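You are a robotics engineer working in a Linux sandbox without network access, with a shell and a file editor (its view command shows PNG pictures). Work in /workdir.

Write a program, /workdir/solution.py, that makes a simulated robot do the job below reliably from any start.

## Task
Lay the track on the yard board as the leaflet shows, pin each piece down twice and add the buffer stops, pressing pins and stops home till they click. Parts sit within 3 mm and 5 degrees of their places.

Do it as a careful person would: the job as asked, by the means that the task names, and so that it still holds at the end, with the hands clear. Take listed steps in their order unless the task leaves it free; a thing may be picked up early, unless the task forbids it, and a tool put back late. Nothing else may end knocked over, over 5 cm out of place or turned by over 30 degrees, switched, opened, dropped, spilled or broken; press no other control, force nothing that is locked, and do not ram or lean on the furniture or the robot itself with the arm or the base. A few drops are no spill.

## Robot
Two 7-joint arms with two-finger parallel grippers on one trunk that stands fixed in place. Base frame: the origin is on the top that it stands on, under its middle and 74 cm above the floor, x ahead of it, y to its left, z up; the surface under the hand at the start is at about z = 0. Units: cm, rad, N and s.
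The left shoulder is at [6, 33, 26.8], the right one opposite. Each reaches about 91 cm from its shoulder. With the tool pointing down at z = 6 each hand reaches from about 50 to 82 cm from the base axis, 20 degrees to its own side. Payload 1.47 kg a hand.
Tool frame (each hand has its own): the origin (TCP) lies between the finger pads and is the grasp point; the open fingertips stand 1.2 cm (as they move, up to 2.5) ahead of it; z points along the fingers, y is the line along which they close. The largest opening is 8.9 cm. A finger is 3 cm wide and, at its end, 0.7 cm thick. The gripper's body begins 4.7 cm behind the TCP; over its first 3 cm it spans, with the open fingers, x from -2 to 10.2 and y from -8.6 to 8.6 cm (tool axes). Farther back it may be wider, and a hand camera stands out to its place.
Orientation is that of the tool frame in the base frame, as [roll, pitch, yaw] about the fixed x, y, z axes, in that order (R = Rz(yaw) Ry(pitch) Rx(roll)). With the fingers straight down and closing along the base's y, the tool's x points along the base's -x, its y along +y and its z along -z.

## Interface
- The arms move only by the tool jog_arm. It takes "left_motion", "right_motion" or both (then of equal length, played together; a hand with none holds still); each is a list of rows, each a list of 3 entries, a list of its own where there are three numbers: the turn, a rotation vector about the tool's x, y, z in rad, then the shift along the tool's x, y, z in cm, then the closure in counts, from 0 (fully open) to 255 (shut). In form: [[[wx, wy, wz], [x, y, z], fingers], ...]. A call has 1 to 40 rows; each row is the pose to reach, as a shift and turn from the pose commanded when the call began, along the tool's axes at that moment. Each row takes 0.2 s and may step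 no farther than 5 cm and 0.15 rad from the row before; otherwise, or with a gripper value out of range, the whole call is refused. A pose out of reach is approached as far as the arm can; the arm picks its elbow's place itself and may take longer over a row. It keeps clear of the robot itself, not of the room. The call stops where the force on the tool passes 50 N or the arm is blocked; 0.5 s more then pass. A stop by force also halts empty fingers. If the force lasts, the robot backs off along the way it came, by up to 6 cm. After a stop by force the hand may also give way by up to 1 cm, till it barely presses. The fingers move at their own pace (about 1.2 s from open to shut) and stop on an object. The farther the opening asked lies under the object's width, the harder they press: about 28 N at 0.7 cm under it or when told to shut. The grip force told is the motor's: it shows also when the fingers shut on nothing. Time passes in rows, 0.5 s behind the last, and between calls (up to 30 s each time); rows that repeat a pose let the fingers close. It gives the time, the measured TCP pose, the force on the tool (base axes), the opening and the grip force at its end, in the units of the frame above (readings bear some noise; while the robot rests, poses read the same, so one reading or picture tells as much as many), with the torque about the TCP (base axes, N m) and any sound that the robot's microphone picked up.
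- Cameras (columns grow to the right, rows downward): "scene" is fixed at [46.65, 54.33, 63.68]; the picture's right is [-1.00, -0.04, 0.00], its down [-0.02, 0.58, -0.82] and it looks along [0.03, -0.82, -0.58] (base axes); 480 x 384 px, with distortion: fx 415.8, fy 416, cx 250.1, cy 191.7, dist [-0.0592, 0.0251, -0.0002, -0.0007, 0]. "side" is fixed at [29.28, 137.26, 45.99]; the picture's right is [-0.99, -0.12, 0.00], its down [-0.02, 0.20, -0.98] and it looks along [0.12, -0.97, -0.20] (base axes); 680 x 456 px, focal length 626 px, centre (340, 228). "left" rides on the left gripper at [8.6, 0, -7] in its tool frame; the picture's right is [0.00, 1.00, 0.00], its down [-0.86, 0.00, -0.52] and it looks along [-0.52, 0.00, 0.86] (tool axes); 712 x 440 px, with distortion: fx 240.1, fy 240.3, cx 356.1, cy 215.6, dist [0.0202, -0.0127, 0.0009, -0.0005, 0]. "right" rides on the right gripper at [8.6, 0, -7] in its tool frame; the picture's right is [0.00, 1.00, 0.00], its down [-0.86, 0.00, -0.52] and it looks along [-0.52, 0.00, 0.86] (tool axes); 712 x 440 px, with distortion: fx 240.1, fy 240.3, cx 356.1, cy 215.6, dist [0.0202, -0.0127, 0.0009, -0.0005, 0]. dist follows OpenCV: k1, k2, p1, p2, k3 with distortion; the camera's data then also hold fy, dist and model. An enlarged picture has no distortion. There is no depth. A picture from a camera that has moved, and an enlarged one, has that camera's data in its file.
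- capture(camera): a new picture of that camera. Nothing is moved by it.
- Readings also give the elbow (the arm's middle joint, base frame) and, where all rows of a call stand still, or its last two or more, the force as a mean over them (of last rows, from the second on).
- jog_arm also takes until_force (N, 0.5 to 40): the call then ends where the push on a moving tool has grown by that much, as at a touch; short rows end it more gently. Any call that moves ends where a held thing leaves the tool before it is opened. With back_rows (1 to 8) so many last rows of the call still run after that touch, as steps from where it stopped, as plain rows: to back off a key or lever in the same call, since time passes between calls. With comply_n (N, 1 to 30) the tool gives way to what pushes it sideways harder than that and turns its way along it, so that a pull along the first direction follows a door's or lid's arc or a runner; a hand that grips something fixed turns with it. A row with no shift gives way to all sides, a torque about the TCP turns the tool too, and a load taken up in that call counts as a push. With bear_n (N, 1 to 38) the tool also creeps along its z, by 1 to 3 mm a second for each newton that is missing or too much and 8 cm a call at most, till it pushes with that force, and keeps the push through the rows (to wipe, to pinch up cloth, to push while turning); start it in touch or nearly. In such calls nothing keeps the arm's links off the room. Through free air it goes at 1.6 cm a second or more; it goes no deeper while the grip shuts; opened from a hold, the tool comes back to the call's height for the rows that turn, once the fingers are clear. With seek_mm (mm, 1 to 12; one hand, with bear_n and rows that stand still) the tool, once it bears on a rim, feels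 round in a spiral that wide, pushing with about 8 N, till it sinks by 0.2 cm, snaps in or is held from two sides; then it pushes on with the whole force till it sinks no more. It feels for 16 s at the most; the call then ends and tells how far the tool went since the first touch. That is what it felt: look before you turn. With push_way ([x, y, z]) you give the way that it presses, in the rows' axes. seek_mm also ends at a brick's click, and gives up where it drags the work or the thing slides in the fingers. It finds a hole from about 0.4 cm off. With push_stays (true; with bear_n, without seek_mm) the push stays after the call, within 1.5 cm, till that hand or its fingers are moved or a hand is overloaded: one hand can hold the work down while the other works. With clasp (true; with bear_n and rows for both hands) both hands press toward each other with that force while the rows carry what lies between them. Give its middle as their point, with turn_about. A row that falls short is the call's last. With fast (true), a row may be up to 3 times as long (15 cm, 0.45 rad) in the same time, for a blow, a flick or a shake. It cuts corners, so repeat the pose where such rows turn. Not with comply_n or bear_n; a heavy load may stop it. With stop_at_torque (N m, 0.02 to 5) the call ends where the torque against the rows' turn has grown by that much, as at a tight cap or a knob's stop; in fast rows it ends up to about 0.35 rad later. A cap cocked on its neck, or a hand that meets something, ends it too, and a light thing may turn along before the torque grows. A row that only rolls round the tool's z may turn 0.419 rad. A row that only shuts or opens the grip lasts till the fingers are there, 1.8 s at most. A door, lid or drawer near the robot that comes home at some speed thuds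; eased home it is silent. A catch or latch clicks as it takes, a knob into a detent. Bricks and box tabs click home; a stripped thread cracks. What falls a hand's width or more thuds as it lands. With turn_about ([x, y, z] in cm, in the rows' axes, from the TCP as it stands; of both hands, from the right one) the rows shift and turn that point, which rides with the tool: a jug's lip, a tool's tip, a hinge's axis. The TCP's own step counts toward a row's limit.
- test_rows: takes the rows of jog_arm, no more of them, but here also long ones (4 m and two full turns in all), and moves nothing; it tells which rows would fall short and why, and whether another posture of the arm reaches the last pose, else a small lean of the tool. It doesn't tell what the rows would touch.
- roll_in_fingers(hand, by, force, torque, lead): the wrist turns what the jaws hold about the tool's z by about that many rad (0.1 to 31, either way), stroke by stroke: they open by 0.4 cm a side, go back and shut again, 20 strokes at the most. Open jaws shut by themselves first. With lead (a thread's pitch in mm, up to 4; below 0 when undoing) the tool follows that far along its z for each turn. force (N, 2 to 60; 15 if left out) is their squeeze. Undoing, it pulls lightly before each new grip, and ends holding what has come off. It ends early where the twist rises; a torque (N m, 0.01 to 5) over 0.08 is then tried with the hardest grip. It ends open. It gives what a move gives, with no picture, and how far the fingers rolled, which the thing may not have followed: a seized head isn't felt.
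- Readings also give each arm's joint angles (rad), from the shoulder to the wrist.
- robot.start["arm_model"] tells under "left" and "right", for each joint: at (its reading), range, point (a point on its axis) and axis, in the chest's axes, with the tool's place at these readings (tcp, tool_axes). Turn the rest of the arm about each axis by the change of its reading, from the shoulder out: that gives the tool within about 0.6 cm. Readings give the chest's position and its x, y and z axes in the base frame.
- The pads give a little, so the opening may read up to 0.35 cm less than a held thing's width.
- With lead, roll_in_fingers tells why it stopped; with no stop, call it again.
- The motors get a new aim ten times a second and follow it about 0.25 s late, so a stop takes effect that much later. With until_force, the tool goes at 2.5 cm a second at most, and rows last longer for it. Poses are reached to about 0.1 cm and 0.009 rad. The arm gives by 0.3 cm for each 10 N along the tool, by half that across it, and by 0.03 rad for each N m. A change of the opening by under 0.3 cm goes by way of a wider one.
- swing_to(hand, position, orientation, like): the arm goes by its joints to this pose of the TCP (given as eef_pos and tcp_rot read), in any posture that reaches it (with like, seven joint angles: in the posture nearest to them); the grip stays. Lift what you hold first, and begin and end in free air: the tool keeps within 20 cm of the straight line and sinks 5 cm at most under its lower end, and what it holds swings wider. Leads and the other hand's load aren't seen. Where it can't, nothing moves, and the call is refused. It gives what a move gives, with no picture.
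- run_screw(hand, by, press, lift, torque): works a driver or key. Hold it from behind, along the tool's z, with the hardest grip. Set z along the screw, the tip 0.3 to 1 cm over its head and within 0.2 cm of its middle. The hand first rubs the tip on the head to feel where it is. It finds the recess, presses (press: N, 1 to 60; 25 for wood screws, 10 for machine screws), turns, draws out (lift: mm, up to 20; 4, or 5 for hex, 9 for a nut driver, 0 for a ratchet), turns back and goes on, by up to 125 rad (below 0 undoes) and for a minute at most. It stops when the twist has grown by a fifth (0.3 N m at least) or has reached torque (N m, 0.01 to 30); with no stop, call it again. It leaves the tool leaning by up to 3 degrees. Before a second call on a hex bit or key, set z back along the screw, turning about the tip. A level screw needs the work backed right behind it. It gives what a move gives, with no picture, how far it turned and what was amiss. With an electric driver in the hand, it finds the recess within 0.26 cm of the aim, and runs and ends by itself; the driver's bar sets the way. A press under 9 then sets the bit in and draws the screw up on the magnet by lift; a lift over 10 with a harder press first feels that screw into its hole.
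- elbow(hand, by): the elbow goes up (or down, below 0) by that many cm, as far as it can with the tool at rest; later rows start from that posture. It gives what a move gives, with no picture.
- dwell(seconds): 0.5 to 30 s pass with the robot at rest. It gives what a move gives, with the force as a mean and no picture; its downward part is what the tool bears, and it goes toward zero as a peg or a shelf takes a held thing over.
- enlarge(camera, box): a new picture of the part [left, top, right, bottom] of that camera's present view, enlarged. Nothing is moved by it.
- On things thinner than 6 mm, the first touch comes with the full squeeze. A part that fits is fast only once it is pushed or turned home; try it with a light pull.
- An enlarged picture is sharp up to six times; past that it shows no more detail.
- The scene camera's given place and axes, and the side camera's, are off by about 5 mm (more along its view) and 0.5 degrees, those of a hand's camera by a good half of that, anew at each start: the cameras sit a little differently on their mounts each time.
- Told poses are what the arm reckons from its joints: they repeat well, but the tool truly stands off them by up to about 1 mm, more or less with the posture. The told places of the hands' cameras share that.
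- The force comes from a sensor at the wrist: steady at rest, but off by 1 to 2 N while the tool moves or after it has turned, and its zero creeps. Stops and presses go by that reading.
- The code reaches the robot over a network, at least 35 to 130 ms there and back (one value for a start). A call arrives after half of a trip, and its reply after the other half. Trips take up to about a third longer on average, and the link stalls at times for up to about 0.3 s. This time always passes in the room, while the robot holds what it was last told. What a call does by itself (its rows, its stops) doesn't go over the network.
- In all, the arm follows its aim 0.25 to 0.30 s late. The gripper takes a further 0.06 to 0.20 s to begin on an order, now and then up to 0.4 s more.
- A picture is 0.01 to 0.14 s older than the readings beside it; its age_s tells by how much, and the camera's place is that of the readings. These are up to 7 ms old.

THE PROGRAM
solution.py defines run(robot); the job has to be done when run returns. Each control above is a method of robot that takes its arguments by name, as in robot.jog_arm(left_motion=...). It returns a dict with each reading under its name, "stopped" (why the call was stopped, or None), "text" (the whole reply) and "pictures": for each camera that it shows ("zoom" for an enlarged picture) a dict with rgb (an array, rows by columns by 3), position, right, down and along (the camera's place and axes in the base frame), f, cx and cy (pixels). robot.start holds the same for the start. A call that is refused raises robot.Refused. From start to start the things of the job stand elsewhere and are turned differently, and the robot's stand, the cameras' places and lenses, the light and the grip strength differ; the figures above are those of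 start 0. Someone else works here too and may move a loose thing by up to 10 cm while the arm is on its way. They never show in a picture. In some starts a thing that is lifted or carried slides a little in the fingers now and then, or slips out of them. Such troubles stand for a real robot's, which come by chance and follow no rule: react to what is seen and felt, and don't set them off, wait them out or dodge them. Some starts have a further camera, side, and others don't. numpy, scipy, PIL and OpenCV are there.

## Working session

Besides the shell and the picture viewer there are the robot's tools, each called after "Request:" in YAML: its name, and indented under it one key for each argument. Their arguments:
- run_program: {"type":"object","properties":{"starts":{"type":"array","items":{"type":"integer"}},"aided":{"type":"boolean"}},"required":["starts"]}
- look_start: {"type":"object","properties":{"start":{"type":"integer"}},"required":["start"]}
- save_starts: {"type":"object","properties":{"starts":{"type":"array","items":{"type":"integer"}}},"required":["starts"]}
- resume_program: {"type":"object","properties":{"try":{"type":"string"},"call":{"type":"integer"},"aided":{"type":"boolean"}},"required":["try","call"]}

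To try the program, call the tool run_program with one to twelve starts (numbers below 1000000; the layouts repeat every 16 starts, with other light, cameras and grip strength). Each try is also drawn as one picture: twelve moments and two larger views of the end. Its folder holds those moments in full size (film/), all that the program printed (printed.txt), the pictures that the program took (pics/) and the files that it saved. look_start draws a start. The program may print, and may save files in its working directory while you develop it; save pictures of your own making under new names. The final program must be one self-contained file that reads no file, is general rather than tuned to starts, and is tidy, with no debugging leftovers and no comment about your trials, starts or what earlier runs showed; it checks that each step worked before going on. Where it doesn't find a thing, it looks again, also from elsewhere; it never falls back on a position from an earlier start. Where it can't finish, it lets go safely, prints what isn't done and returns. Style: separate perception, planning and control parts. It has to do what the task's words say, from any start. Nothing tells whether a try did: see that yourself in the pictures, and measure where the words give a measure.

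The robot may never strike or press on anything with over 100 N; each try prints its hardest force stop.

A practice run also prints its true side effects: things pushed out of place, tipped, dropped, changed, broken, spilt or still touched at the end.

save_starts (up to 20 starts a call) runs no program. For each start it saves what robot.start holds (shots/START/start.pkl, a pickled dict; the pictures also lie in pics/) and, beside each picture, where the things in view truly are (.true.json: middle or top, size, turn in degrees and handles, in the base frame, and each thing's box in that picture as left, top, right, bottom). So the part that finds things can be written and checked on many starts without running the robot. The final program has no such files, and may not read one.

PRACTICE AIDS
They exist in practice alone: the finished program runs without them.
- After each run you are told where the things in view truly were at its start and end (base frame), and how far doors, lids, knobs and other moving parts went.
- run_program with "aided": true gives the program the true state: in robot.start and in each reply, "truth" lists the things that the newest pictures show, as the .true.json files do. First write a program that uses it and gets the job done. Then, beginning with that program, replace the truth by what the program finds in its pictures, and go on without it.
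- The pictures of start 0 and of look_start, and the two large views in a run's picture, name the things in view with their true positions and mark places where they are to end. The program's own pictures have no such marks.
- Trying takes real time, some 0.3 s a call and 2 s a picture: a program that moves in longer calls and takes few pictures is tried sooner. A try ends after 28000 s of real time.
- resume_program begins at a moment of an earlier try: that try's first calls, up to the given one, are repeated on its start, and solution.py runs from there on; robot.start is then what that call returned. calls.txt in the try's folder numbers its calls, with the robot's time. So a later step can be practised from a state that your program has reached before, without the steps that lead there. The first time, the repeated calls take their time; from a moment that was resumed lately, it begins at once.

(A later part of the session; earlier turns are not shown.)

```bash
cd /workdir && wc -l src/*.py && cat src/a_geom.py src/b_parts.py
```

```text
   151 src/a_geom.py
   129 src/b_parts.py
    72 src/c0_view.py
   143 src/c1_calib.py
   247 src/c2_red.py
   100 src/c3_track.py
    96 src/c4_board.py
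   149 src/c5_scene.py
    90 src/d0_kin.py
   176 src/d1_plan.py
   252 src/d2_grasp.py
   236 src/e0_hand.py
   132 src/e1_scout.py
   159 src/e2_handle.py
   218 src/f_job.py
  2350 total
"""Lay the yard's track as the leaflet shows, pin it down and add the buffer stops.

Units are cm, rad and N. Poses are 4 x 4 matrices, in the base frame unless a name says otherwise.
The file has five parts: geometry, perception, planning, control and the job itself.
"""
import collections
import contextlib
import functools
import itertools

import cv2
import numpy as np
from scipy import ndimage
from scipy.optimize import least_squares
from scipy.spatial.transform import Rotation

# ======================================================================================
# Geometry
# ======================================================================================

DEG = np.pi / 180
EX, EY, EZ = np.eye(3)


def unit(v):
    v = np.asarray(v, float)
    return v / np.maximum(np.linalg.norm(v, axis=-1, keepdims=True), 1e-12)


def norm(v):
    return np.linalg.norm(v, axis=-1)


def rot(vector):
    return Rotation.from_rotvec(vector).as_matrix()


def rotvec(matrix):
    return Rotation.from_matrix(matrix).as_rotvec()


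def pose(position=(0, 0, 0), axes=None):
    T = np.eye(4)
    T[:3, 3] = position
    if axes is not None:
        T[:3, :3] = axes
    return T


def turn(vector):
    return pose(axes=rot(vector))


def nudge(six):
    """The pose of a shift (first three numbers) and a rotation vector (last three)."""
    return pose(six[:3], rot(six[3:6]))


def flat_pose(x, y, z, yaw):
    return pose((x, y, z), rot(yaw * EZ))


def inv(T):
    return pose(-T[:3, :3].T @ T[:3, 3], T[:3, :3].T)


def apply(T, points):
    return np.asarray(points, float) @ T[:3, :3].T + T[:3, 3]


def raised(T, height):
    return pose(height * EZ) @ T


def backed(T, distance):
    return T @ pose(-distance * EZ)


def heading(angle):
    return np.array([np.cos(angle), np.sin(angle), 0.0])


def compass(count):
    return np.arange(count) * 2 * np.pi / count


def bearing(v):
    return float(np.arctan2(v[1], v[0]))


def angle_between(a, b):
    return float(np.arccos(np.clip(unit(a) @ unit(b), -1, 1)))


def axes_from(z, x):
    """Axes with the given z, and x as near to the given one as can be."""
    z = unit(z)
    y = unit(np.cross(z, x))
    return np.column_stack([np.cross(y, z), y, z])


def pointing_down(yaw, tilt=0.0):
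    """Tool axes with the camera's side toward yaw and the fingers tilted toward that side."""
    return axes_from(-EZ, heading(yaw)) @ rot(tilt * EY)


def pose_gap(A, B):
    """Distance and angle between two poses."""
    return float(norm(A[:3, 3] - B[:3, 3])), float(norm(rotvec(A[:3, :3].T @ B[:3, :3])))


def corners(low, high):
    return np.where([(i, j, k) for i in (0, 1) for j in (0, 1) for k in (0, 1)], high, low).astype(float)


class Box:
    """A solid block, given by its lowest and highest corner in some frame."""

    def __init__(self, frame, low, high):
        low, high = np.array(low, float), np.array(high, float)
        self.frame = frame @ pose((low + high) / 2)
        self.half = (high - low) / 2

    def corners(self):
        return apply(self.frame, corners(-self.half, self.half))

    def distance(self, points):
        """Distance from the surface, below zero inside."""
        out = np.abs((points - self.frame[:3, 3]) @ self.frame[:3, :3]) - self.half
        return norm(np.maximum(out, 0)) + np.minimum(out.max(axis=-1), 0)


def distance_to(boxes, points):
    nearest = np.full(np.shape(points)[:-1], 1e3)
    for box in boxes:
        nearest = np.minimum(nearest, box.distance(points))
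    return nearest


class Trouble(Exception):
    """A step did not work out; spot is where things may no longer lie as they did."""

    def __init__(self, message, spot=None):
        super().__init__(message)
        self.spot = spot


class Refusal(Trouble):
    """The robot turned a call down, and nothing moved."""


# ======================================================================================
# The shapes of the gripper and of the kit
# ======================================================================================

FULL_OPENING, FINGER_HALF = 8.9, 1.6
CAMERA_PLACE = np.array([8.625, 0, -7])
TOLD_MOUNT = pose(CAMERA_PLACE, axes_from((-0.518, 0, 0.8554), EY))


def fingertip(opening):
    """How far the fingertips stand ahead of the TCP; the fingers swing on 5.5 cm links."""
    return float(np.sqrt(5.5 ** 2 - (opening / 2 - 0.9) ** 2) - 3.0)


# The board's frame lies on the table under its middle, x toward the buffer stops.
BOARD_TOP = 2.1
BOARD_HALF = np.array([28.5, 8.0])
CURVE_RADIUS, CURVE_ANGLE = 43.8, 22.5 * DEG
PIECE_LENGTH = CURVE_RADIUS * np.sin(CURVE_ANGLE)
ROAD_OFFSET = CURVE_RADIUS * (1 - np.cos(CURVE_ANGLE))
TRACK_START = -26.2
TRACK_WIDTH, TRACK_HEIGHT, RING_HEIGHT = 3.3, 1.1, 0.85
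RING_SHARES = np.array([2.5, 14.5]) / 17
SOCKETS = np.array([[26.2, ROAD_OFFSET, BOARD_TOP], [26.2, -ROAD_OFFSET, BOARD_TOP]])


def road(bend, shares, offset=0.0):
    """Points beside the middle line of a road that starts along x and bends left (1), right (-1) or not."""
    shares = np.asarray(shares, float)
    if not bend:
        return np.stack([PIECE_LENGTH * shares, offset + 0 * shares, 0 * shares], axis=-1)
    angle, radius = CURVE_ANGLE * shares, CURVE_RADIUS - bend * offset
    return np.stack([radius * np.sin(angle), bend * (CURVE_RADIUS - radius * np.cos(angle)), 0 * angle], axis=-1)


# A piece's frame lies on its underside where its roads start; the rings sit on the first road.
ROADS = {"straight": (0,), "curve": (-1,), "point": (0, 1)}


def rings_of(kind):
    return road(ROADS[kind][0], RING_SHARES) + RING_HEIGHT * EZ


LAYOUT = [("point", flat_pose(TRACK_START, -ROAD_OFFSET, BOARD_TOP, 0)),
          ("straight", flat_pose(TRACK_START + PIECE_LENGTH, -ROAD_OFFSET, BOARD_TOP, 0)),
          ("straight", flat_pose(TRACK_START + 2 * PIECE_LENGTH, -ROAD_OFFSET, BOARD_TOP, 0)),
          ("curve", flat_pose(TRACK_START + PIECE_LENGTH, 0, BOARD_TOP, CURVE_ANGLE)),
          ("straight", flat_pose(TRACK_START + 2 * PIECE_LENGTH, ROAD_OFFSET, BOARD_TOP, 0))]
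HOLES = np.vstack([apply(place, rings_of(kind) * (1, 1, 0)) for kind, place in LAYOUT])


# A pin's frame lies in the middle of its head, z toward the needle. Profiles are (z, radius).
HEAD_HALF, HEAD_RADIUS, NEEDLE_END = 0.85, 0.6, 2.35
HEAD_GRIP = 0.48  # how far down the head the fingertips may reach without meeting the rails
HEAD_PROFILES = [[(-0.85, 0.54), (-0.81, 0.595), (-0.62, 0.595), (-0.51, 0.43)], [(-0.7, 0.43), (0.7, 0.43)],
                 [(0.49, 0.43), (0.67, 0.595), (0.82, 0.595), (0.85, 0.54)]]


def turned_solid(profile):
    return np.array([radius * heading(angle) + z * EZ for z, radius in profile for angle in compass(28)])


HEAD_SOLIDS = [turned_solid(profile) for profile in HEAD_PROFILES]
HEAD_FACE = turned_solid([(HEAD_HALF, 0.54)])


def pin_pose(centre, axis):
    return pose(centre, axes_from(axis, EZ if abs(unit(axis)[2]) < 0.9 else EX))


# A buffer stop's frame lies under its peg, x away from the red beam.
PEG_LENGTH, STOP_WIDTH = 0.6, 3.2
BEAM_MIDDLE = np.array([-1.275, 0, 2.6])
BEAM = BEAM_MIDDLE + corners((-0.25, -1.6, -0.25), (0.25, 1.6, 0.25))
STOP_BODY = corners((-1.15, -1.57, PEG_LENGTH), (1.15, 1.57, 2.33))
STOP_BALLAST = np.array([(-0.7, -1.41, 2.35), (0.98, -1.41, 2.35), (0.98, 1.41, 2.35), (-0.7, 1.41, 2.35)])

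# The frame of the tray with the cork block lies on the table under the block's middle.
TRAY_TOP, BATTEN_TOP, CORK_TOP = 0.6, 1.3, 2.4
CORK_HALF = np.array([8.8, 3.3])
CORK_HOLES = np.array([(x, y, CORK_TOP) for x in np.arange(-2, 3) * 3.7 for y in (-1.8, 1.8)])
TRAY_BLOCKS = ([((-29.0, -10.2, 0), (10.0, 3.8, TRAY_TOP)), ((*-CORK_HALF, 0), (*CORK_HALF, CORK_TOP))]
               + [((x - 0.3, -8.9, 0), (x + 0.3, -5.8, 1.2)) for x in (-4.8, -3.1, 3.2, 4.9)]
               + [((x - 0.4, -8.2, 0), (x + 0.4, 1.8, BATTEN_TOP)) for x in (-25.3, -14.25)])


def road_blocks(bend):
    middles = road(bend, np.arange(1, 8, 2) / 8)
    half = np.array([PIECE_LENGTH / 8 + 0.1 * abs(bend), TRACK_WIDTH / 2, 0])
    return [Box(flat_pose(*middle, bend * CURVE_ANGLE * (2 * k + 1) / 8), -half, half + TRACK_HEIGHT * EZ)
            for k, middle in enumerate(middles)]


BLOCKS = {kind: [box for bend in bends for box in road_blocks(bend)] for kind, bends in ROADS.items()}
BLOCKS["pin"] = [Box(pose(), (-HEAD_RADIUS, -HEAD_RADIUS, -HEAD_HALF), (HEAD_RADIUS, HEAD_RADIUS, HEAD_HALF)),
                 Box(pose(), (-0.1, -0.1, HEAD_HALF), (0.1, 0.1, NEEDLE_END))]
BLOCKS["stop"] = [Box(pose(), (-1.5, -1.6, PEG_LENGTH), (1.2, 1.6, 2.85)), Box(pose(), (-0.5, -0.7, 0), (0.5, 0.7, 0.6))]
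MIDDLES = {"pin": np.zeros(3), "stop": 2 * EZ, **{kind: rings_of(kind).mean(axis=0) for kind in ROADS}}


class Part:
    """A track piece, a pin or a stop, with its pose."""

    def __init__(self, kind, frame):
        self.kind, self.frame = kind, frame
        self.middle = apply(frame, MIDDLES[kind])

    def moved(self, change):
        return Part(self.kind, change @ self.frame)

    def boxes(self):
        return [Box(self.frame @ box.frame, -box.half, box.half) for box in BLOCKS[self.kind]]

    def corners(self):
        return np.vstack([box.corners() for box in self.boxes()])


# The leaflet's steps in their order, each as the part in its place on the board.
PIECES = [Part(kind, place) for kind, place in LAYOUT]
PINS = [Part("pin", pin_pose(hole + (RING_HEIGHT + HEAD_HALF) * EZ, -EZ)) for hole in HOLES]
STOPS = [Part("stop", pose(socket - PEG_LENGTH * EZ)) for socket in SOCKETS]
STEPS = PIECES[:1] + PINS[:2] + PIECES[1:] + PINS[2:] + STOPS


def pins_of(piece):
    first = 2 * PIECES.index(piece)
    return PINS[first:first + 2]
```

```bash
cd /workdir && cat src/e0_hand.py src/e1_scout.py
```

```text
# ======================================================================================
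# Control
# ======================================================================================

class Link:
    """The line to the robot, which keeps the newest readings and counts the clicks that it hears."""

    def __init__(self, robot):
        self.robot = robot
        self.readings = dict(robot.start)
        self.clicks = 0

    def call(self, name, **arguments):
        try:
            reply = getattr(self.robot, name)(**arguments)
        except self.robot.Refused as refusal:
            raise Refusal(f"{name} was refused: {refusal}") from None
        self.readings.update(reply)
        heard = " ".join(line for line in reply["text"].splitlines() if line.startswith("heard"))
        self.clicks += "snap" in heard or "click" in heard
        return reply


class Hand:
    """One arm with its gripper and its camera."""

    def __init__(self, link, side):
        start = link.robot.start
        self.link, self.side, self.other = link, side, None
        self.load, self.held_width, self.steadying = None, 0.0, False
        self.planner = Planner(ArmModel(start, side))
        self.lens = View(start["pictures"][side])
        self.mount, self.reading_offsets = TOLD_MOUNT, []
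        self.aim = self.tool
        self.asked_opening = self.opening

    def reading(self, name):
        return np.array(self.link.readings[f"{self.side}_{name}"], float)

    @property
    def tool(self):
        return pose(self.reading("eef_pos"), Rotation.from_euler("xyz", self.reading("tcp_rot")).as_matrix())

    @property
    def posture(self):
        return self.reading("joint angles")

    @property
    def opening(self):
        return float(self.reading("grip_width"))

    @property
    def force(self):
        return self.reading("force")

    @property
    def is_free(self):
        return self.load is None and not self.steadying

    def spheres(self):
        centres, radii = arm_spheres(self.planner.model, self.posture, self.opening)
        return centres[0], radii

    def look(self, point=None, radius=None):
        """A view with the arm at rest: the whole picture, or enlarged to show that radius round a point."""
        for _ in range(3):
            before, picture = self.tool, self.picture(point, radius)
            self.refresh_pose(camera_frame(picture) @ inv(TOLD_MOUNT))
            if pose_gap(before, self.tool)[0] < 0.15:
                break
        return View(picture, self.tool, self.mount, self.opening)

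    def picture(self, point, radius):
        if point is None:
            return self.link.call("capture", camera=self.side)["pictures"][self.side]
        lens = self.lens
        lens.frame = self.tool @ self.mount
        size = np.array([lens.width, lens.height])
        half = size * np.clip(radius * lens.scale(point) / lens.height, 1 / 12, 0.49)
        middle = np.clip(lens.project(point), half, size - half)
        box = [int(round(edge)) for edge in (*(middle - half), *(middle + half))]
        return self.link.call("enlarge", camera=self.side, box=box)["pictures"]["zoom"]

    def refresh_pose(self, told):
        """Take the tool's pose from a picture's data, which are newer than the readings but have their own zero."""
        self.reading_offsets.append(self.tool[:3, 3] - told[:3, 3])
        self.link.readings[f"{self.side}_eef_pos"] = told[:3, 3] + np.median(self.reading_offsets, axis=0)
        self.link.readings[f"{self.side}_tcp_rot"] = Rotation.from_matrix(told[:3, :3]).as_euler("xyz")

    def move(self, *targets, step=3.0, wait=0, **options):
        """Go through the poses in straight lines, step cm a row, and stand still for wait more rows."""
        counts = int(round(255 * np.clip(1 - self.asked_opening / FULL_OPENING, 0, 1)))
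        rows, last = [], self.aim
        for target in targets or [self.aim]:
            length, angle = pose_gap(last, target)
            count = int(max(1, np.ceil(length / step), np.ceil(angle / 0.12)))
            change = inv(last) @ target
            for share in np.arange(1, count + 1) / count:
                row = inv(self.aim) @ last @ pose(share * change[:3, 3], rot(share * rotvec(change[:3, :3])))
                rows.append([rotvec(row[:3, :3]).tolist(), row[:3, 3].tolist(), counts])
            last = target
        reply = self.link.call("jog_arm", **{self.side + "_motion": rows + rows[-1:] * wait}, **options)
        fell_short = "out of reach" in reply["text"]
        self.aim = self.tool if reply["stopped"] or fell_short else last
        self.check_grip()
        if fell_short or (reply["stopped"] and not options):
            raise Trouble(f"the {self.side} hand did not get there: {reply['stopped'] or 'out of reach'}")
        return reply

    def grip(self, opening):
        self.asked_opening = opening
        self.move(wait=1)
        return self.opening

    def settle(self, *targets):
        """Go through the poses, and at the last take out what the joints' play leaves over."""
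        if pose_gap(self.aim, targets[-1])[0] > 0.01:
            self.move(*targets)
        points = [fingertip(self.opening) * EZ] if self.load is None else self.load.corners()
        for _ in range(2):
            error = inv(self.tool) @ targets[-1]
            if norm((apply(error, points) - points) * (1, 1, 0.5)).max() < 0.07:
                break
            self.move(self.aim @ nudge(0.8 * np.r_[error[:3, 3], rotvec(error[:3, :3])]))

    def shift(self, *offsets, **options):
        """Move by these offsets from the present aim, one after the other."""
        return self.move(*(pose(offset) @ self.aim for offset in offsets), **options)

    def lower(self, depth, step=0.2, force=4.0):
        """Go down that far or until the hand meets something, and tell whether it did."""
        return bool(self.shift(-depth * EZ, step=max(step, depth / 38), until_force=force)["stopped"])

    def press(self, force):
        """Push straight down until that force is met, then let up; tell how far the tool sank."""
        top = self.tool[2, 3]
        self.shift((1.5 + force / 6) * self.planner.model.pressing_way(self.posture), step=0.25, until_force=force)
        return top - self.tool[2, 3]

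    def bear_down(self, force):
        """Push down with that force, and keep it up until the hand is moved."""
        way = unit(self.planner.model.pressing_way(self.posture)) @ self.aim[:3, :3]
        self.move(wait=11, bear_n=force, push_way=way.tolist(), push_stays=True)

    def rise(self):
        """Go straight up until the fingers and what they hold are over everything on the table."""
        height = CARRY_HEIGHT - lowest_point(self.aim, self.opening, self.load)
        if height > 0.2:
            self.shift(min(height, 1.5) * EZ / 2, min(height, 1.5) * EZ, height * EZ, step=1.6)

    def check_grip(self):
        """Make sure that the fingers still hold their load."""
        if self.load is not None and self.opening < max(0.55 * self.held_width, self.held_width - 0.8):
            lost, self.load = self.load.moved(self.tool), None
            with contextlib.suppress(Trouble):
                self.grip(self.held_width + 1.5)
            raise Trouble(f"the {self.side} hand lost the {lost.kind}", lost.middle)

    def take(self, part, grasp):
        """Shut the fingers on a part, which they centre between them; its pose is then kept in the tool frame."""
        width = self.grip(0)
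        if abs(width - grasp.width) > min(0.45, 0.7 * grasp.width):
            self.grip(max(grasp.opening, width + 0.5))
            raise Trouble(f"the {self.side} hand missed the {part.kind}")
        error = inv(self.tool) @ grasp.tool
        kept = nudge(np.r_[error[:3, 3] * (1, 0, 1), rotvec(error[:3, :3]) * EY])
        self.load, self.held_width = part.moved(kept @ inv(grasp.tool)), width

    def let_go(self, room=1.2):
        """Open the fingers, and return the part as it was left."""
        part, self.load = self.load.moved(self.tool), None
        self.grip(self.opening + room)
        return part

    def strains(self, chains, opening=None):
        """How hard each chain of poses is for the arm; infinite where it cannot follow it."""
        strains = np.full(len(chains), np.inf)
        for strain, number, _ in self.planner.options(chains, self.posture, opening or self.opening)[::-1]:
            strains[number] = strain
        return strains

    def efforts(self, grasps, relief):
        """What each grasp would cost this hand in all; infinite where it has no room or no reach."""
        efforts = np.array([grasp.cost + tightness(grasp, relief) for grasp in grasps], float)
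        fit = np.flatnonzero(np.isfinite(efforts))
        if len(fit):
            efforts[fit] += self.strains([approach(grasps[k].tool, grasps[k].opening) for k in fit], grasps[0].opening)
        return efforts

    def travel(self, chains, costs=None, may_ask_room=True):
        """Swing to the first pose of the best of these chains of poses, and return that chain's number."""
        options = self.planner.options(chains, self.posture, self.opening)
        if costs is not None:
            options = sorted((one for one in options if np.isfinite(costs[one[1]])), key=lambda one: one[0] + costs[one[1]])
        load = None if self.load is None else self.load.corners()
        for tries in (2, 12):
            other = self.other.spheres()
            for _, number, goal in options[:tries]:
                if self.planner.clearance(goal, self.opening, other)[0] > 0.3:
                    route = self.planner.route(self.posture, goal, self.opening, other, load)
                    if route and self.follow(route):
                        return number
            if options and may_ask_room and self.other.is_free:
                self.other.make_room()
        raise Trouble(f"the {self.side} arm finds no clear way")

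    def follow(self, route):
        """Swing through these postures, and tell whether the robot accepted them all."""
        with contextlib.suppress(Refusal):
            for posture in route:
                self.swing(posture)
            return True
        return False

    def make_room(self):
        """Go to this arm's own side, out of the other one's way."""
        place = self.planner.model.shoulder * (1, 1, 0) + ((32, 2, 20) if self.side == "left" else (48, -14, 20))
        if norm(self.tool[:3, 3] - place) > 1:
            self.travel([[pose(place, pointing_down(yaw))] for yaw in compass(8)], may_ask_room=False)

    def claim(self, point, radius):
        """Have the other arm leave the space over that spot."""
        centres, radii = self.other.spheres()
        if self.other.is_free and (norm((centres - point)[:, :2]) - radii)[4:].min() < radius:
            self.other.make_room()

    def swing(self, posture):
        target = self.planner.model.forward(posture)[0][0]
        reply = self.link.call("swing_to", hand=self.side, position=target[:3, 3].tolist(), like=posture.tolist(),
                               orientation=Rotation.from_matrix(target[:3, :3]).as_euler("xyz").tolist())
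        self.aim = self.tool if reply["stopped"] else target
        self.check_grip()
        if reply["stopped"]:
            raise Trouble(f"the {self.side} arm's swing ended early: {reply['stopped']}")


class Scout:
    """Takes the hands' cameras where they are needed, and keeps the scene up to date."""

    def __init__(self, left, right):
        self.left, self.right = left, right
        self.scene = Scene()

    def get_bearings(self, pictures):
        """Find the board and the cameras' true places, then look over the whole kit."""
        self.spot_board(pictures)
        self.calibrate(self.left)
        self.left.make_room()
        self.calibrate(self.right)
        self.measure_board()
        for along in (-32, -6, 20, 46):
            with contextlib.suppress(Trouble):
                self.observe(apply(self.scene.bench, (along, -13, 1)), 20, across=bearing(self.scene.bench[:3, 0]))

    def set_board(self, board, bench):
        self.scene.board = board
        self.scene.bench = board if board[:3, 0] @ bench[:3, 0] > 0 else board @ turn(np.pi * EZ)
        self.left.planner.room = self.right.planner.room = ROBOT_STAND + room_behind(self.scene.bench)

    def spot_board(self, pictures):
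        """Find the board roughly in the first pictures; failing that, turn the hands' cameras and look again."""
        hands = self.left, self.right
        views = [View(pictures["scene"])] + [View(pictures[hand.side], hand.tool, hand.mount, hand.opening) for hand in hands]
        for twist in (-0.5, 1.0, -0.5, None):
            board, score = max((match_board(view, 45 * EX, 80, 0.4, compass(144)) for view in views), key=lambda one: one[1])
            if score > 0.42:
                return self.set_board(board, bench_frame(views, board))
            for hand in hands if twist else ():
                hand.move(raised(hand.aim, 2) @ turn(twist * EZ))
                views.append(hand.look())
        raise Trouble("the yard board is not to be seen")

    def measure_board(self):
        scene = self.scene
        for aside, radius in ((0, 19), (-5, 22), (2, 16)):
            views = self.stereo([self.right], apply(scene.bench, (0, aside, BOARD_TOP)), radius, bearing(scene.bench[:3, 0]))
            board = find_board(views, scene.board)
            if board is not None:
                return self.set_board(board, scene.bench)
        raise Trouble("the holes in the yard board are not to be seen")

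    def calibrate(self, hand):
        """Find how the hand's camera sits on its mount, from the fingers against a plain background."""
        bench, twists = self.scene.bench, np.array([0, 20, -20, 45, -45]) * DEG
        for along, aside in ((16, -46), (24, -36), (14, -26), (30, -48), (18, -12), (36, -20)):
            place = apply(bench, (along, aside, 22))
            with contextlib.suppress(Trouble):
                hand.travel([[pose(place, pointing_down(bearing(-bench[:3, 1]) + twist, 22 * DEG))] for twist in twists],
                            3 * np.abs(twists))
                views = []
                for opening in (2.0, FULL_OPENING):
                    hand.grip(opening)
                    views.append(hand.look(apply(hand.tool, 1.5 * EZ), 1.8 + 0.35 * opening))
                hand.mount = mount_from_fingers(views, hand.mount)
                break
        hand.grip(3.0)

    def stereo(self, hands, point, radius, across=None, nearby=()):
        """Two views of that radius round the point, by whichever of the hands gets there best."""
        distance, best = np.interp(radius, (5, 10, 19, 20), (20, 24, 36, 42)), (np.inf,)
        for lean in np.array([0, 20, 35]) * DEG:
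            for rank, hand in enumerate(hands):
                if best[0] > 2 + 5 * lean + 2 * rank:
                    pairs, costs = stereo_choices(point, distance, hand.mount, across, hand.planner.room, nearby, lean)
                    cost = np.min(hand.strains(pairs) + costs, initial=np.inf) + 2 * rank
                    best = min(best, (cost, hand, pairs, costs), key=lambda choice: choice[0])
        if not np.isfinite(best[0]):
            raise Trouble("no camera gets a view of that spot")
        _, hand, pairs, costs = best
        hand.claim(point, radius + 14)
        second = pairs[hand.travel(pairs, costs)][1]
        first_view = hand.look(point, radius)
        hand.move(second, step=4.5)
        return first_view, hand.look(point, radius)

    def observe(self, point, radius, hand=None, across=None, without=None):
        """Look round that point, with that hand if it can, and return the loose parts that show."""
        hand = hand or self.right
        nearby = [box for box in self.scene.boxes(without) if 0 < box.distance(point) < 5 and radius < 8]
        views = self.stereo([one for one in (hand, hand.other) if one.is_free], point, radius, across, nearby)
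        return self.scene.update(views, point, radius)

    def inspect(self, part, hand=None):
        """The part as it shows from close by. If it is gone, its surroundings are looked over."""
        radius, across = (10, bearing(part.frame[:3, 0])) if part.kind in ROADS else (5, None)
        seen = [one for one in self.observe(part.middle, radius, hand, across, part) if one.kind == part.kind]
        nearest = min(seen, key=lambda one: norm(one.middle - part.middle), default=None)
        if nearest is not None and norm(nearest.middle - part.middle) < 2.5:
            return nearest
        self.scene.forget(part)
        self.observe(part.middle, radius + 10, hand)
        raise Trouble(f"the {part.kind} is not where it was")

    def measure_place(self, step):
        """Find from close by where the holes or the socket of that step are; covered ones count as they were known."""
        scene, is_piece = self.scene, step in PIECES
        marks = apply(step.frame, rings_of(step.kind) * (1, 1, 0) if is_piece else [PEG_LENGTH * EZ])
        guesses = apply(scene.board, marks)
        radius, across = (10, bearing(scene.goal(step).frame[:3, 0])) if is_piece else (6, None)
        views = self.stereo([self.right, self.left], guesses.mean(axis=0), radius, across)
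        scene.update(views, guesses.mean(axis=0), radius)
        seen = [find_in_both(views, find_hole if is_piece else find_socket, guess) for guess in guesses]
        if all(place is not None for place in seen):
            board = flat_fit(marks, seen, 0) if is_piece else pose((seen[0] - guesses[0]) * (1, 1, 0)) @ scene.board
            scene.measured.update({one: board for one in [step] + (pins_of(step) if is_piece else [])})

    def search_plan(self):
        """Spots to look at for a missing part: unclear things first, then the table, row by row."""
        bench = self.scene.bench
        for aside, radius, twist in ((-14, 15, 0), (-28, 13, 0), (1, 13, 0), (-20, 11, 90), (-6, 11, 90)):
            for along in (20, 38, 56, 2, -16, -34):
                for _ in range(min(len(self.scene.doubts), 4)):
                    if self.scene.doubts:
                        yield self.scene.doubts.pop(), 5, None
                yield apply(bench, (along, aside, 1)), radius, bearing(bench[:3, 0]) + twist * DEG

    def find(self, kind):
        """The loose parts of that kind; if none is known, the table is searched until one shows."""
        for point, radius, across in self.search_plan():
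            parts = [part for part in self.scene.loose if part.kind == kind]
            if parts:
                self.scene.doubts += [point] * (across is None)
                return parts
            with contextlib.suppress(Trouble):
                self.observe(point, radius, across=across)
        raise Trouble(f"no loose {kind} is to be seen")
```

```bash
cd /workdir && cat src/e2_handle.py
```

```text
Way = collections.namedtuple("Way", "cost part hand grasps efforts")


class Handler:
    """Picks up loose parts, passes them from hand to hand and sets them down."""

    def __init__(self, scout):
        self.scout, self.scene, self.left, self.right = scout, scout.scene, scout.left, scout.right
        self.tried = []

    def relief(self, without=None):
        return Relief(self.scene.bench, self.scene.boxes(without))

    def times_tried(self, part, name=None):
        return sum(norm(place - part.middle) < 1.5 and name in (None, tried) for place, tried in self.tried)

    def plan(self, part, grasps, hands, goal=None):
        """The cheapest way for one of the hands to take the part, and to bring it to the goal if there is one."""
        relief, ways = self.relief(part), []
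        for hand in hands:
            efforts = hand.efforts(grasps, relief) + [6 * self.times_tried(part, grasp.name) for grasp in grasps]
            if goal is not None:
                efforts += np.min([hand.efforts([grasp._replace(tool=place @ inv(part.frame) @ grasp.tool, cost=0,
                                                                opening=grasp.width + 0.7) for grasp in grasps], relief)
                                   for place in places_of(goal)], axis=0)
            best = [k for k in np.argsort(efforts)[:24] if np.isfinite(efforts[k])]
            ways.append(Way(efforts.min(initial=np.inf), part, hand, [grasps[k] for k in best], efforts[best]))
        return min(ways, key=lambda way: way.cost)

    def pick(self, way):
        """Take hold of a part and lift it."""
        hand, part = way.hand, way.part
        self.tried.append((part.middle, way.grasps[0].name))
        hand.claim(part.middle, 14)
        grasp = way.grasps[hand.travel([approach(grasp.tool, grasp.opening) for grasp in way.grasps], way.efforts)]
        hand.asked_opening = grasp.opening
        depth = max(part.corners()[:, 2].max() + 0.4 - lowest_point(grasp.tool, grasp.opening), 0.5)
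        if hand.lower(hand.aim[2, 3] - grasp.tool[2, 3] - depth, step=0.5, force=6):
            raise Trouble(f"something is in the way over the {part.kind}")
        hand.settle(raised(grasp.tool, depth))
        if not shows(hand.look(part.middle, 12 if part.kind in ROADS else 3.5), part):
            raise Trouble(f"the {part.kind} has been moved")
        if hand.lower(depth):
            hand.shift(0.08 * EZ)
            if hand.tool[2, 3] > grasp.tool[2, 3] + 0.35:
                raise Trouble(f"the fingers do not get down round the {part.kind}")
        hand.take(part, grasp)
        self.scene.forget(part)
        hand.rise()

    def put_down(self, hand):
        """Set the hand's load down: a track piece where it came from, a small part on a free spot."""
        if hand.load.kind in ROADS:
            tools, costs = [hand.taken_at], [0]
        else:
            relief = self.relief()
            shoulders = [one.planner.model.shoulder for one in (self.left, self.right)]
            spots = free_spots(self.scene, relief, 3.8, shoulders) or free_spots(self.scene, relief, 2.6, shoulders)
            tools, costs = setting_poses(hand.load, hand.opening, spots, relief)
        tool = tools[hand.travel([approach(tool, hand.opening, hand.load) for tool in tools], costs)]
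        if not hand.lower(hand.aim[2, 3] - tool[2, 3] - 1, step=0.4):
            hand.lower(1.05, step=0.12, force=3)
        self.scene.loose.append(hand.let_go())
        hand.rise()

    def move_aside(self, part, may_clear=True):
        """Bring a small part to a free spot; if it is hemmed in, move a neighbour of it instead."""
        way = self.plan(part, head_grasps(part) if part.kind == "pin" else stop_grasps(part), [self.left, self.right])
        if way.grasps:
            self.pick(way)
            self.put_down(way.hand)
        elif may_clear:
            self.clear_round(part, 3.5)
        else:
            self.tried.append((part.middle, None))
            raise Trouble(f"the fingers find no room at the {part.kind}")

    def clear_round(self, part, gap):
        """Move aside one of the small parts that lie within that gap of this one."""
        small = [other for other in self.scene.loose if other.kind not in ROADS and not self.scene.in_cork(other)]
        blocker = min(neighbours(part, small, gap), key=self.times_tried, default=None)
        if blocker is None:
            self.tried.append((part.middle, None))
            raise Trouble(f"no hand can get at the {part.kind}")
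        self.move_aside(self.scout.inspect(blocker), may_clear=False)

    def plan_pin(self, pin):
        """The way to take a pin without setting it down again; it has no grasps if there is none."""
        if top_grasps(pin):
            way = self.plan(pin, top_grasps(pin), [self.right])
            return way._replace(cost=way.cost + 8)
        way = self.plan(pin, needle_grasps(pin), [self.left])
        return way if way.cost < 13 else way._replace(cost=20 + 3 * self.times_tried(pin), grasps=[])

    def fetch_pin(self):
        """Work toward having a pin in the right hand, needle down; an awkward one is first laid out in the open."""
        easiest = min(map(self.plan_pin, self.scout.find("pin")), key=lambda way: way.cost)
        way = self.plan_pin(self.scout.inspect(easiest.part, easiest.hand))
        if not way.grasps:
            self.move_aside(way.part)
        elif way.hand is self.left:
            self.pick(way)
            self.hand_over()
        elif self.scene.in_cork(way.part):
            self.pull_from_cork(way)
        else:
            self.pick(way)

    def hand_over(self):
        """Pass the pin that the left hand holds by its needle to the right hand, which takes it by its head."""
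        left, right = self.left, self.right
        offers, costs = offering_poses(left.load, self.scene.bench)
        right.asked_opening = 2 * HEAD_RADIUS + 1.6
        costs = costs + right.strains([taking_poses(offer @ left.load.frame, offer) for offer in offers])
        left.travel([[offer] for offer in offers], costs)
        pin = left.load.moved(left.tool)
        poses = taking_poses(pin.frame, left.tool)
        right.travel([poses])
        first_view = right.look(pin.middle, 3)
        right.move(poses[1], step=4.5)
        pin = find_held_pin([first_view, right.look(pin.middle, 3)], pin)
        way_in, tool = taking_poses(pin.frame, left.tool)[2:]
        try:
            right.settle(backed(way_in, 2), way_in)
            if right.shift(tool[:3, 3] - way_in[:3, 3], step=0.35, until_force=4)["stopped"]:
                raise Trouble("the right hand meets something as it takes the pin")
            right.take(pin, Grasp("top", tool, 2 * HEAD_RADIUS, right.asked_opening, 0))
            left.let_go(1.8)
        finally:
            right.move(backed(right.aim, 5), step=1.5)
        left.make_room()

    def pull_from_cork(self, way):
        """Draw a pin out of the cork with the right hand while the left one holds the tray down."""
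        left = self.left
        holds, costs = holding_poses(self.scene, self.relief(), way.part)

        def efforts_beside(spheres):
            gaps = [min(hand_gap(tool, grasp.opening, spheres) for tool in approach(grasp.tool, grasp.opening))
                    for grasp in way.grasps]
            return np.where(np.array(gaps) > 0.5, way.efforts, np.inf)

        shape = hand_spheres(0)
        costs = np.add(costs, [efforts_beside((apply(hold, shape[:, :3]), shape[:, 3])).min() for hold in holds])
        left.claim(way.part.middle, 16)
        left.grip(0)
        hold = holds[left.travel([approach(hold, 0) for hold in holds], costs)]
        if not left.lower(left.aim[2, 3] - hold[2, 3] + 0.6) or left.tool[2, 3] > hold[2, 3] + 0.5:
            raise Trouble("the left hand does not find the cork")
        left.steadying = True
        try:
            left.bear_down(18)
            self.pick(way._replace(efforts=efforts_beside(left.spheres())))
        finally:
            left.steadying = False
            left.move(raised(left.aim, 2), backed(raised(left.aim, 2), 5), step=1.5)
        left.make_room()
```

```bash
cd /workdir && cat src/f_job.py
```

```text
# ======================================================================================
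# The job
# ======================================================================================

FEELING_FORCE, PRESSING_FORCE = 12, 22
TRIES_PER_STEP = 12
SETBACKS = (Trouble, ValueError, IndexError, cv2.error)


class Job:
    """Works through the leaflet's steps, and repeats each until it is seen or heard to be done."""

    def __init__(self, robot):
        self.link = Link(robot)
        self.left, self.right = Hand(self.link, "left"), Hand(self.link, "right")
        self.left.other, self.right.other = self.right, self.left
        self.scout = Scout(self.left, self.right)
        self.handler, self.scene = Handler(self.scout), self.scout.scene

    def open_steps(self):
        return [step for step in STEPS if step not in self.scene.done]

    def work(self):
        self.scout.get_bearings(self.link.robot.start["pictures"])
        tries = collections.Counter()
        while self.open_steps():
            step = self.open_steps()[0]
            tries[step] += 1
            if tries[step] > TRIES_PER_STEP:
                raise Trouble(f"the {step.kind} does not go into its place")
            try:
                self.attempt(step)
                if not self.open_steps():
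                    self.review()
            except SETBACKS:
                self.recover()

    def attempt(self, step):
        {"pin": self.pin_down, "stop": self.add_stop}.get(step.kind, self.lay_piece)(step)

    def recover(self):
        """After a setback: get both hands up and empty, and look for whatever fell."""
        for hand in (self.right, self.left):
            with contextlib.suppress(*SETBACKS):
                hand.rise()
        for hand in (self.right, self.left):
            with contextlib.suppress(*SETBACKS):
                if hand.load is not None:
                    self.handler.put_down(hand)
            with contextlib.suppress(*SETBACKS):
                hand.rise()
                if hand.lost_at is not None:
                    spot, hand.lost_at = hand.lost_at * (1, 1, 0) + EZ, None
                    self.scout.observe(spot, 14, hand)

    def review(self):
        """Look over the finished board; a step that no longer shows as done is opened again."""
        for along in (-18, 0, 18):
            self.scout.observe(apply(self.scene.board, (along, 0, 3)), 11, across=bearing(self.scene.board[:3, 0]))

    def stand_clear(self):
        self.recover()
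        for hand in (self.left, self.right):
            with contextlib.suppress(*SETBACKS):
                hand.make_room()

    def lay_piece(self, step):
        scene, hand = self.scene, self.right
        self.scout.measure_place(step)
        goal = scene.goal(step)
        if neighbours(goal, [part for part in scene.loose if part.kind not in ROADS], 0.5):
            return self.handler.clear_round(goal, 0.5)
        piece = self.scout.inspect(min(self.scout.find(step.kind), key=lambda part: norm(part.middle - goal.middle)))
        if ring_error(piece, goal) > 0.2:
            way = self.handler.plan(piece, piece_grasps(piece), [hand], goal)
            if not way.grasps:
                hemmed_in = not self.handler.plan(piece, piece_grasps(piece), [hand]).grasps
                return self.handler.clear_round(piece if hemmed_in else goal, 3.5)
            self.handler.pick(way)
            piece = self.scout.inspect(self.set_piece(hand, goal))
        if ring_error(piece, goal) <= 0.2:
            scene.forget(piece)
            scene.done.append(step)

    def set_piece(self, hand, goal):
        """Bring the held piece down between the shoulders of its road, end to end with the track before it."""
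        places = places_of(goal)
        tools = [place @ inv(hand.load.frame) for place in places]
        relief = self.handler.relief()
        place = places[hand.travel([approach(tool, hand.opening, hand.load) for tool in tools],
                                   [min(tightness(Grasp("fit", tool, hand.opening, hand.opening + 0.7, 0), relief), 50)
                                    for tool in tools])]
        ahead = 0.25 * goal.frame[:3, 0]
        for height in (1.6, 0.45):
            held = hand.load.moved(hand.tool)
            views = [hand.look(ring, 2) for ring in apply(held.frame, rings_of(held.kind))]
            hand.load = find_held_piece(views, held).moved(inv(hand.tool))
            target = pose(ahead + height * EZ) @ place @ inv(hand.load.frame)
            over = raised(target, hand.aim[2, 3] - target[2, 3])
            if hand.move(over, target, step=0.35, until_force=5)["stopped"]:
                raise Trouble(f"the {goal.kind} meets something over its place")
        hand.settle(pose(-ahead) @ target)
        hand.lower(0.6, step=0.12)
        piece = hand.let_go(0.8)
        self.scene.loose.append(piece)
        hand.rise()
        return piece

    def pin_down(self, step):
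        scene = self.scene
        goal = scene.goal(step)
        standing = [part for part in scene.loose if part.kind == "pin" and part.frame[2, 2] < -0.97
                    and norm((part.middle - goal.middle)[:2]) < 0.5]
        if standing and not self.handler.times_tried(standing[0], "press") % 2:
            self.handler.tried.append((standing[0].middle, "press"))
            self.press_home(goal, HEAD_HALF)
            scene.forget(standing[0])
        else:
            self.handler.fetch_pin()
            if self.right.load is None:
                return
            if not self.insert_pin(self.right, goal):
                self.press_home(goal, HEAD_HALF)
        scene.done.append(step)

    def insert_pin(self, hand, goal):
        """Feel the held pin through its ring into the hole, press it and let go; tell whether it clicked."""
        over_hole = apply(goal.frame, HEAD_HALF * EZ)
        chains = pinning_chains(hand.load, over_hole)
        _, over, tool = chains[hand.travel(chains)]
        held = hand.load.moved(hand.tool)
        if abs(pin_slide(hand.look(held.middle, 2), held.frame)) > 0.2:
            raise Trouble("the pin has slid in the fingers")
        ring = find_ring(hand.look(over_hole, 1.6), over_hole, 0.45)
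        if ring is None:
            hand.lost_at = over_hole
            raise Trouble("the ring is not over its hole")
        way = [pose(ring - over_hole) @ over]
        for offset in search_offsets(tool[:3, 0], 0.27):
            hand.settle(*way, pose(ring - over_hole + offset + 0.4 * EZ) @ tool)
            if not hand.lower(0.4 + 0.6, step=0.14, force=3.5) or hand.tool[2, 3] < tool[2, 3] - 0.4:
                return self.push_in(hand, pose((ring - over_hole) / 2 + offset - RING_HEIGHT * EZ) @ tool, 0.2)
            way = [raised(hand.aim, 0.6)]
        raise Trouble("the needle does not find the ring")

    def push_in(self, hand, tool, spacing):
        """Press at spots round this pose, in which the load touches the board, until it sinks; then let go of it.

        Tells whether it clicked.
        """
        clicks = self.link.clicks
        for offset in search_offsets(tool[:3, 0], spacing):
            hand.move(pose(offset + 0.3 * EZ) @ tool)
            hand.press(3)
            if hand.press(FEELING_FORCE) > 0.17 or self.link.clicks > clicks:
                if self.link.clicks == clicks:
                    hand.press(PRESSING_FORCE)
                hand.let_go()
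                hand.rise()
                return self.link.clicks > clicks
            hand.shift(0.4 * EZ)
        raise Trouble(f"the {hand.load.kind} does not find its hole")

    def press_home(self, goal, top):
        """Press on a pin or a stop that stands in its place with shut fingertips, until it sits."""
        hand = self.right
        spot = goal.middle + top * EZ
        tools = [backed(pose(spot, pointing_down(yaw)), fingertip(0)) for yaw in compass(8)]
        hand.claim(spot, 14)
        hand.grip(0)
        tool = tools[hand.travel([approach(raised(tool, 0.7), 0) for tool in tools])]
        clicks = self.link.clicks
        hand.lower(hand.aim[2, 3] - tool[2, 3] + 0.2, step=0.15)
        hand.press(PRESSING_FORCE)
        seated = self.link.clicks > clicks or abs(hand.tool[2, 3] - tool[2, 3]) < 0.2
        hand.rise()
        if not seated:
            hand.lost_at = spot
            raise Trouble(f"the {goal.kind} does not go home")

    def add_stop(self, step):
        scene, handler, hands = self.scene, self.handler, [self.right, self.left]
        self.scout.measure_place(step)
        goal = scene.goal(step)

        def plan(stop):
            return handler.plan(stop, [grasp for grasp in stop_grasps(stop) if grasp.name == "fit"], hands, goal)

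        if neighbours(goal, scene.loose, 0.5):
            return handler.clear_round(goal, 0.5)
        easiest = min(map(plan, self.scout.find("stop")), key=lambda way: way.cost)
        way = plan(self.scout.inspect(easiest.part, easiest.hand))
        if not way.grasps:
            return handler.move_aside(way.part)
        handler.pick(way)
        hand = way.hand
        tool = raised(goal.frame, PEG_LENGTH) @ inv(hand.load.frame)
        hand.claim(goal.middle, 14)
        hand.travel([approach(tool, hand.opening, hand.load)])
        held = hand.load.moved(hand.tool)
        if not shows(hand.look(held.middle, 3), held, 0.65):
            raise Trouble("the stop has slid in the fingers")
        if hand.lower(hand.aim[2, 3] - tool[2, 3] - 0.7, step=0.4, force=5):
            raise Trouble("the stop meets something over its socket")
        if not self.push_in(hand, tool, 0.25):
            self.press_home(goal, 0.35)
        scene.done.append(step)


def run(robot):
    job = Job(robot)
    try:
        job.work()
    except SETBACKS as setback:
        print("Giving up:", setback)
    job.stand_clear()
    left_over = collections.Counter(step.kind for step in job.open_steps())
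    print("Not done: " + ", ".join(f"{count} x {kind}" for kind, count in left_over.items()) if left_over else "Done.")
```

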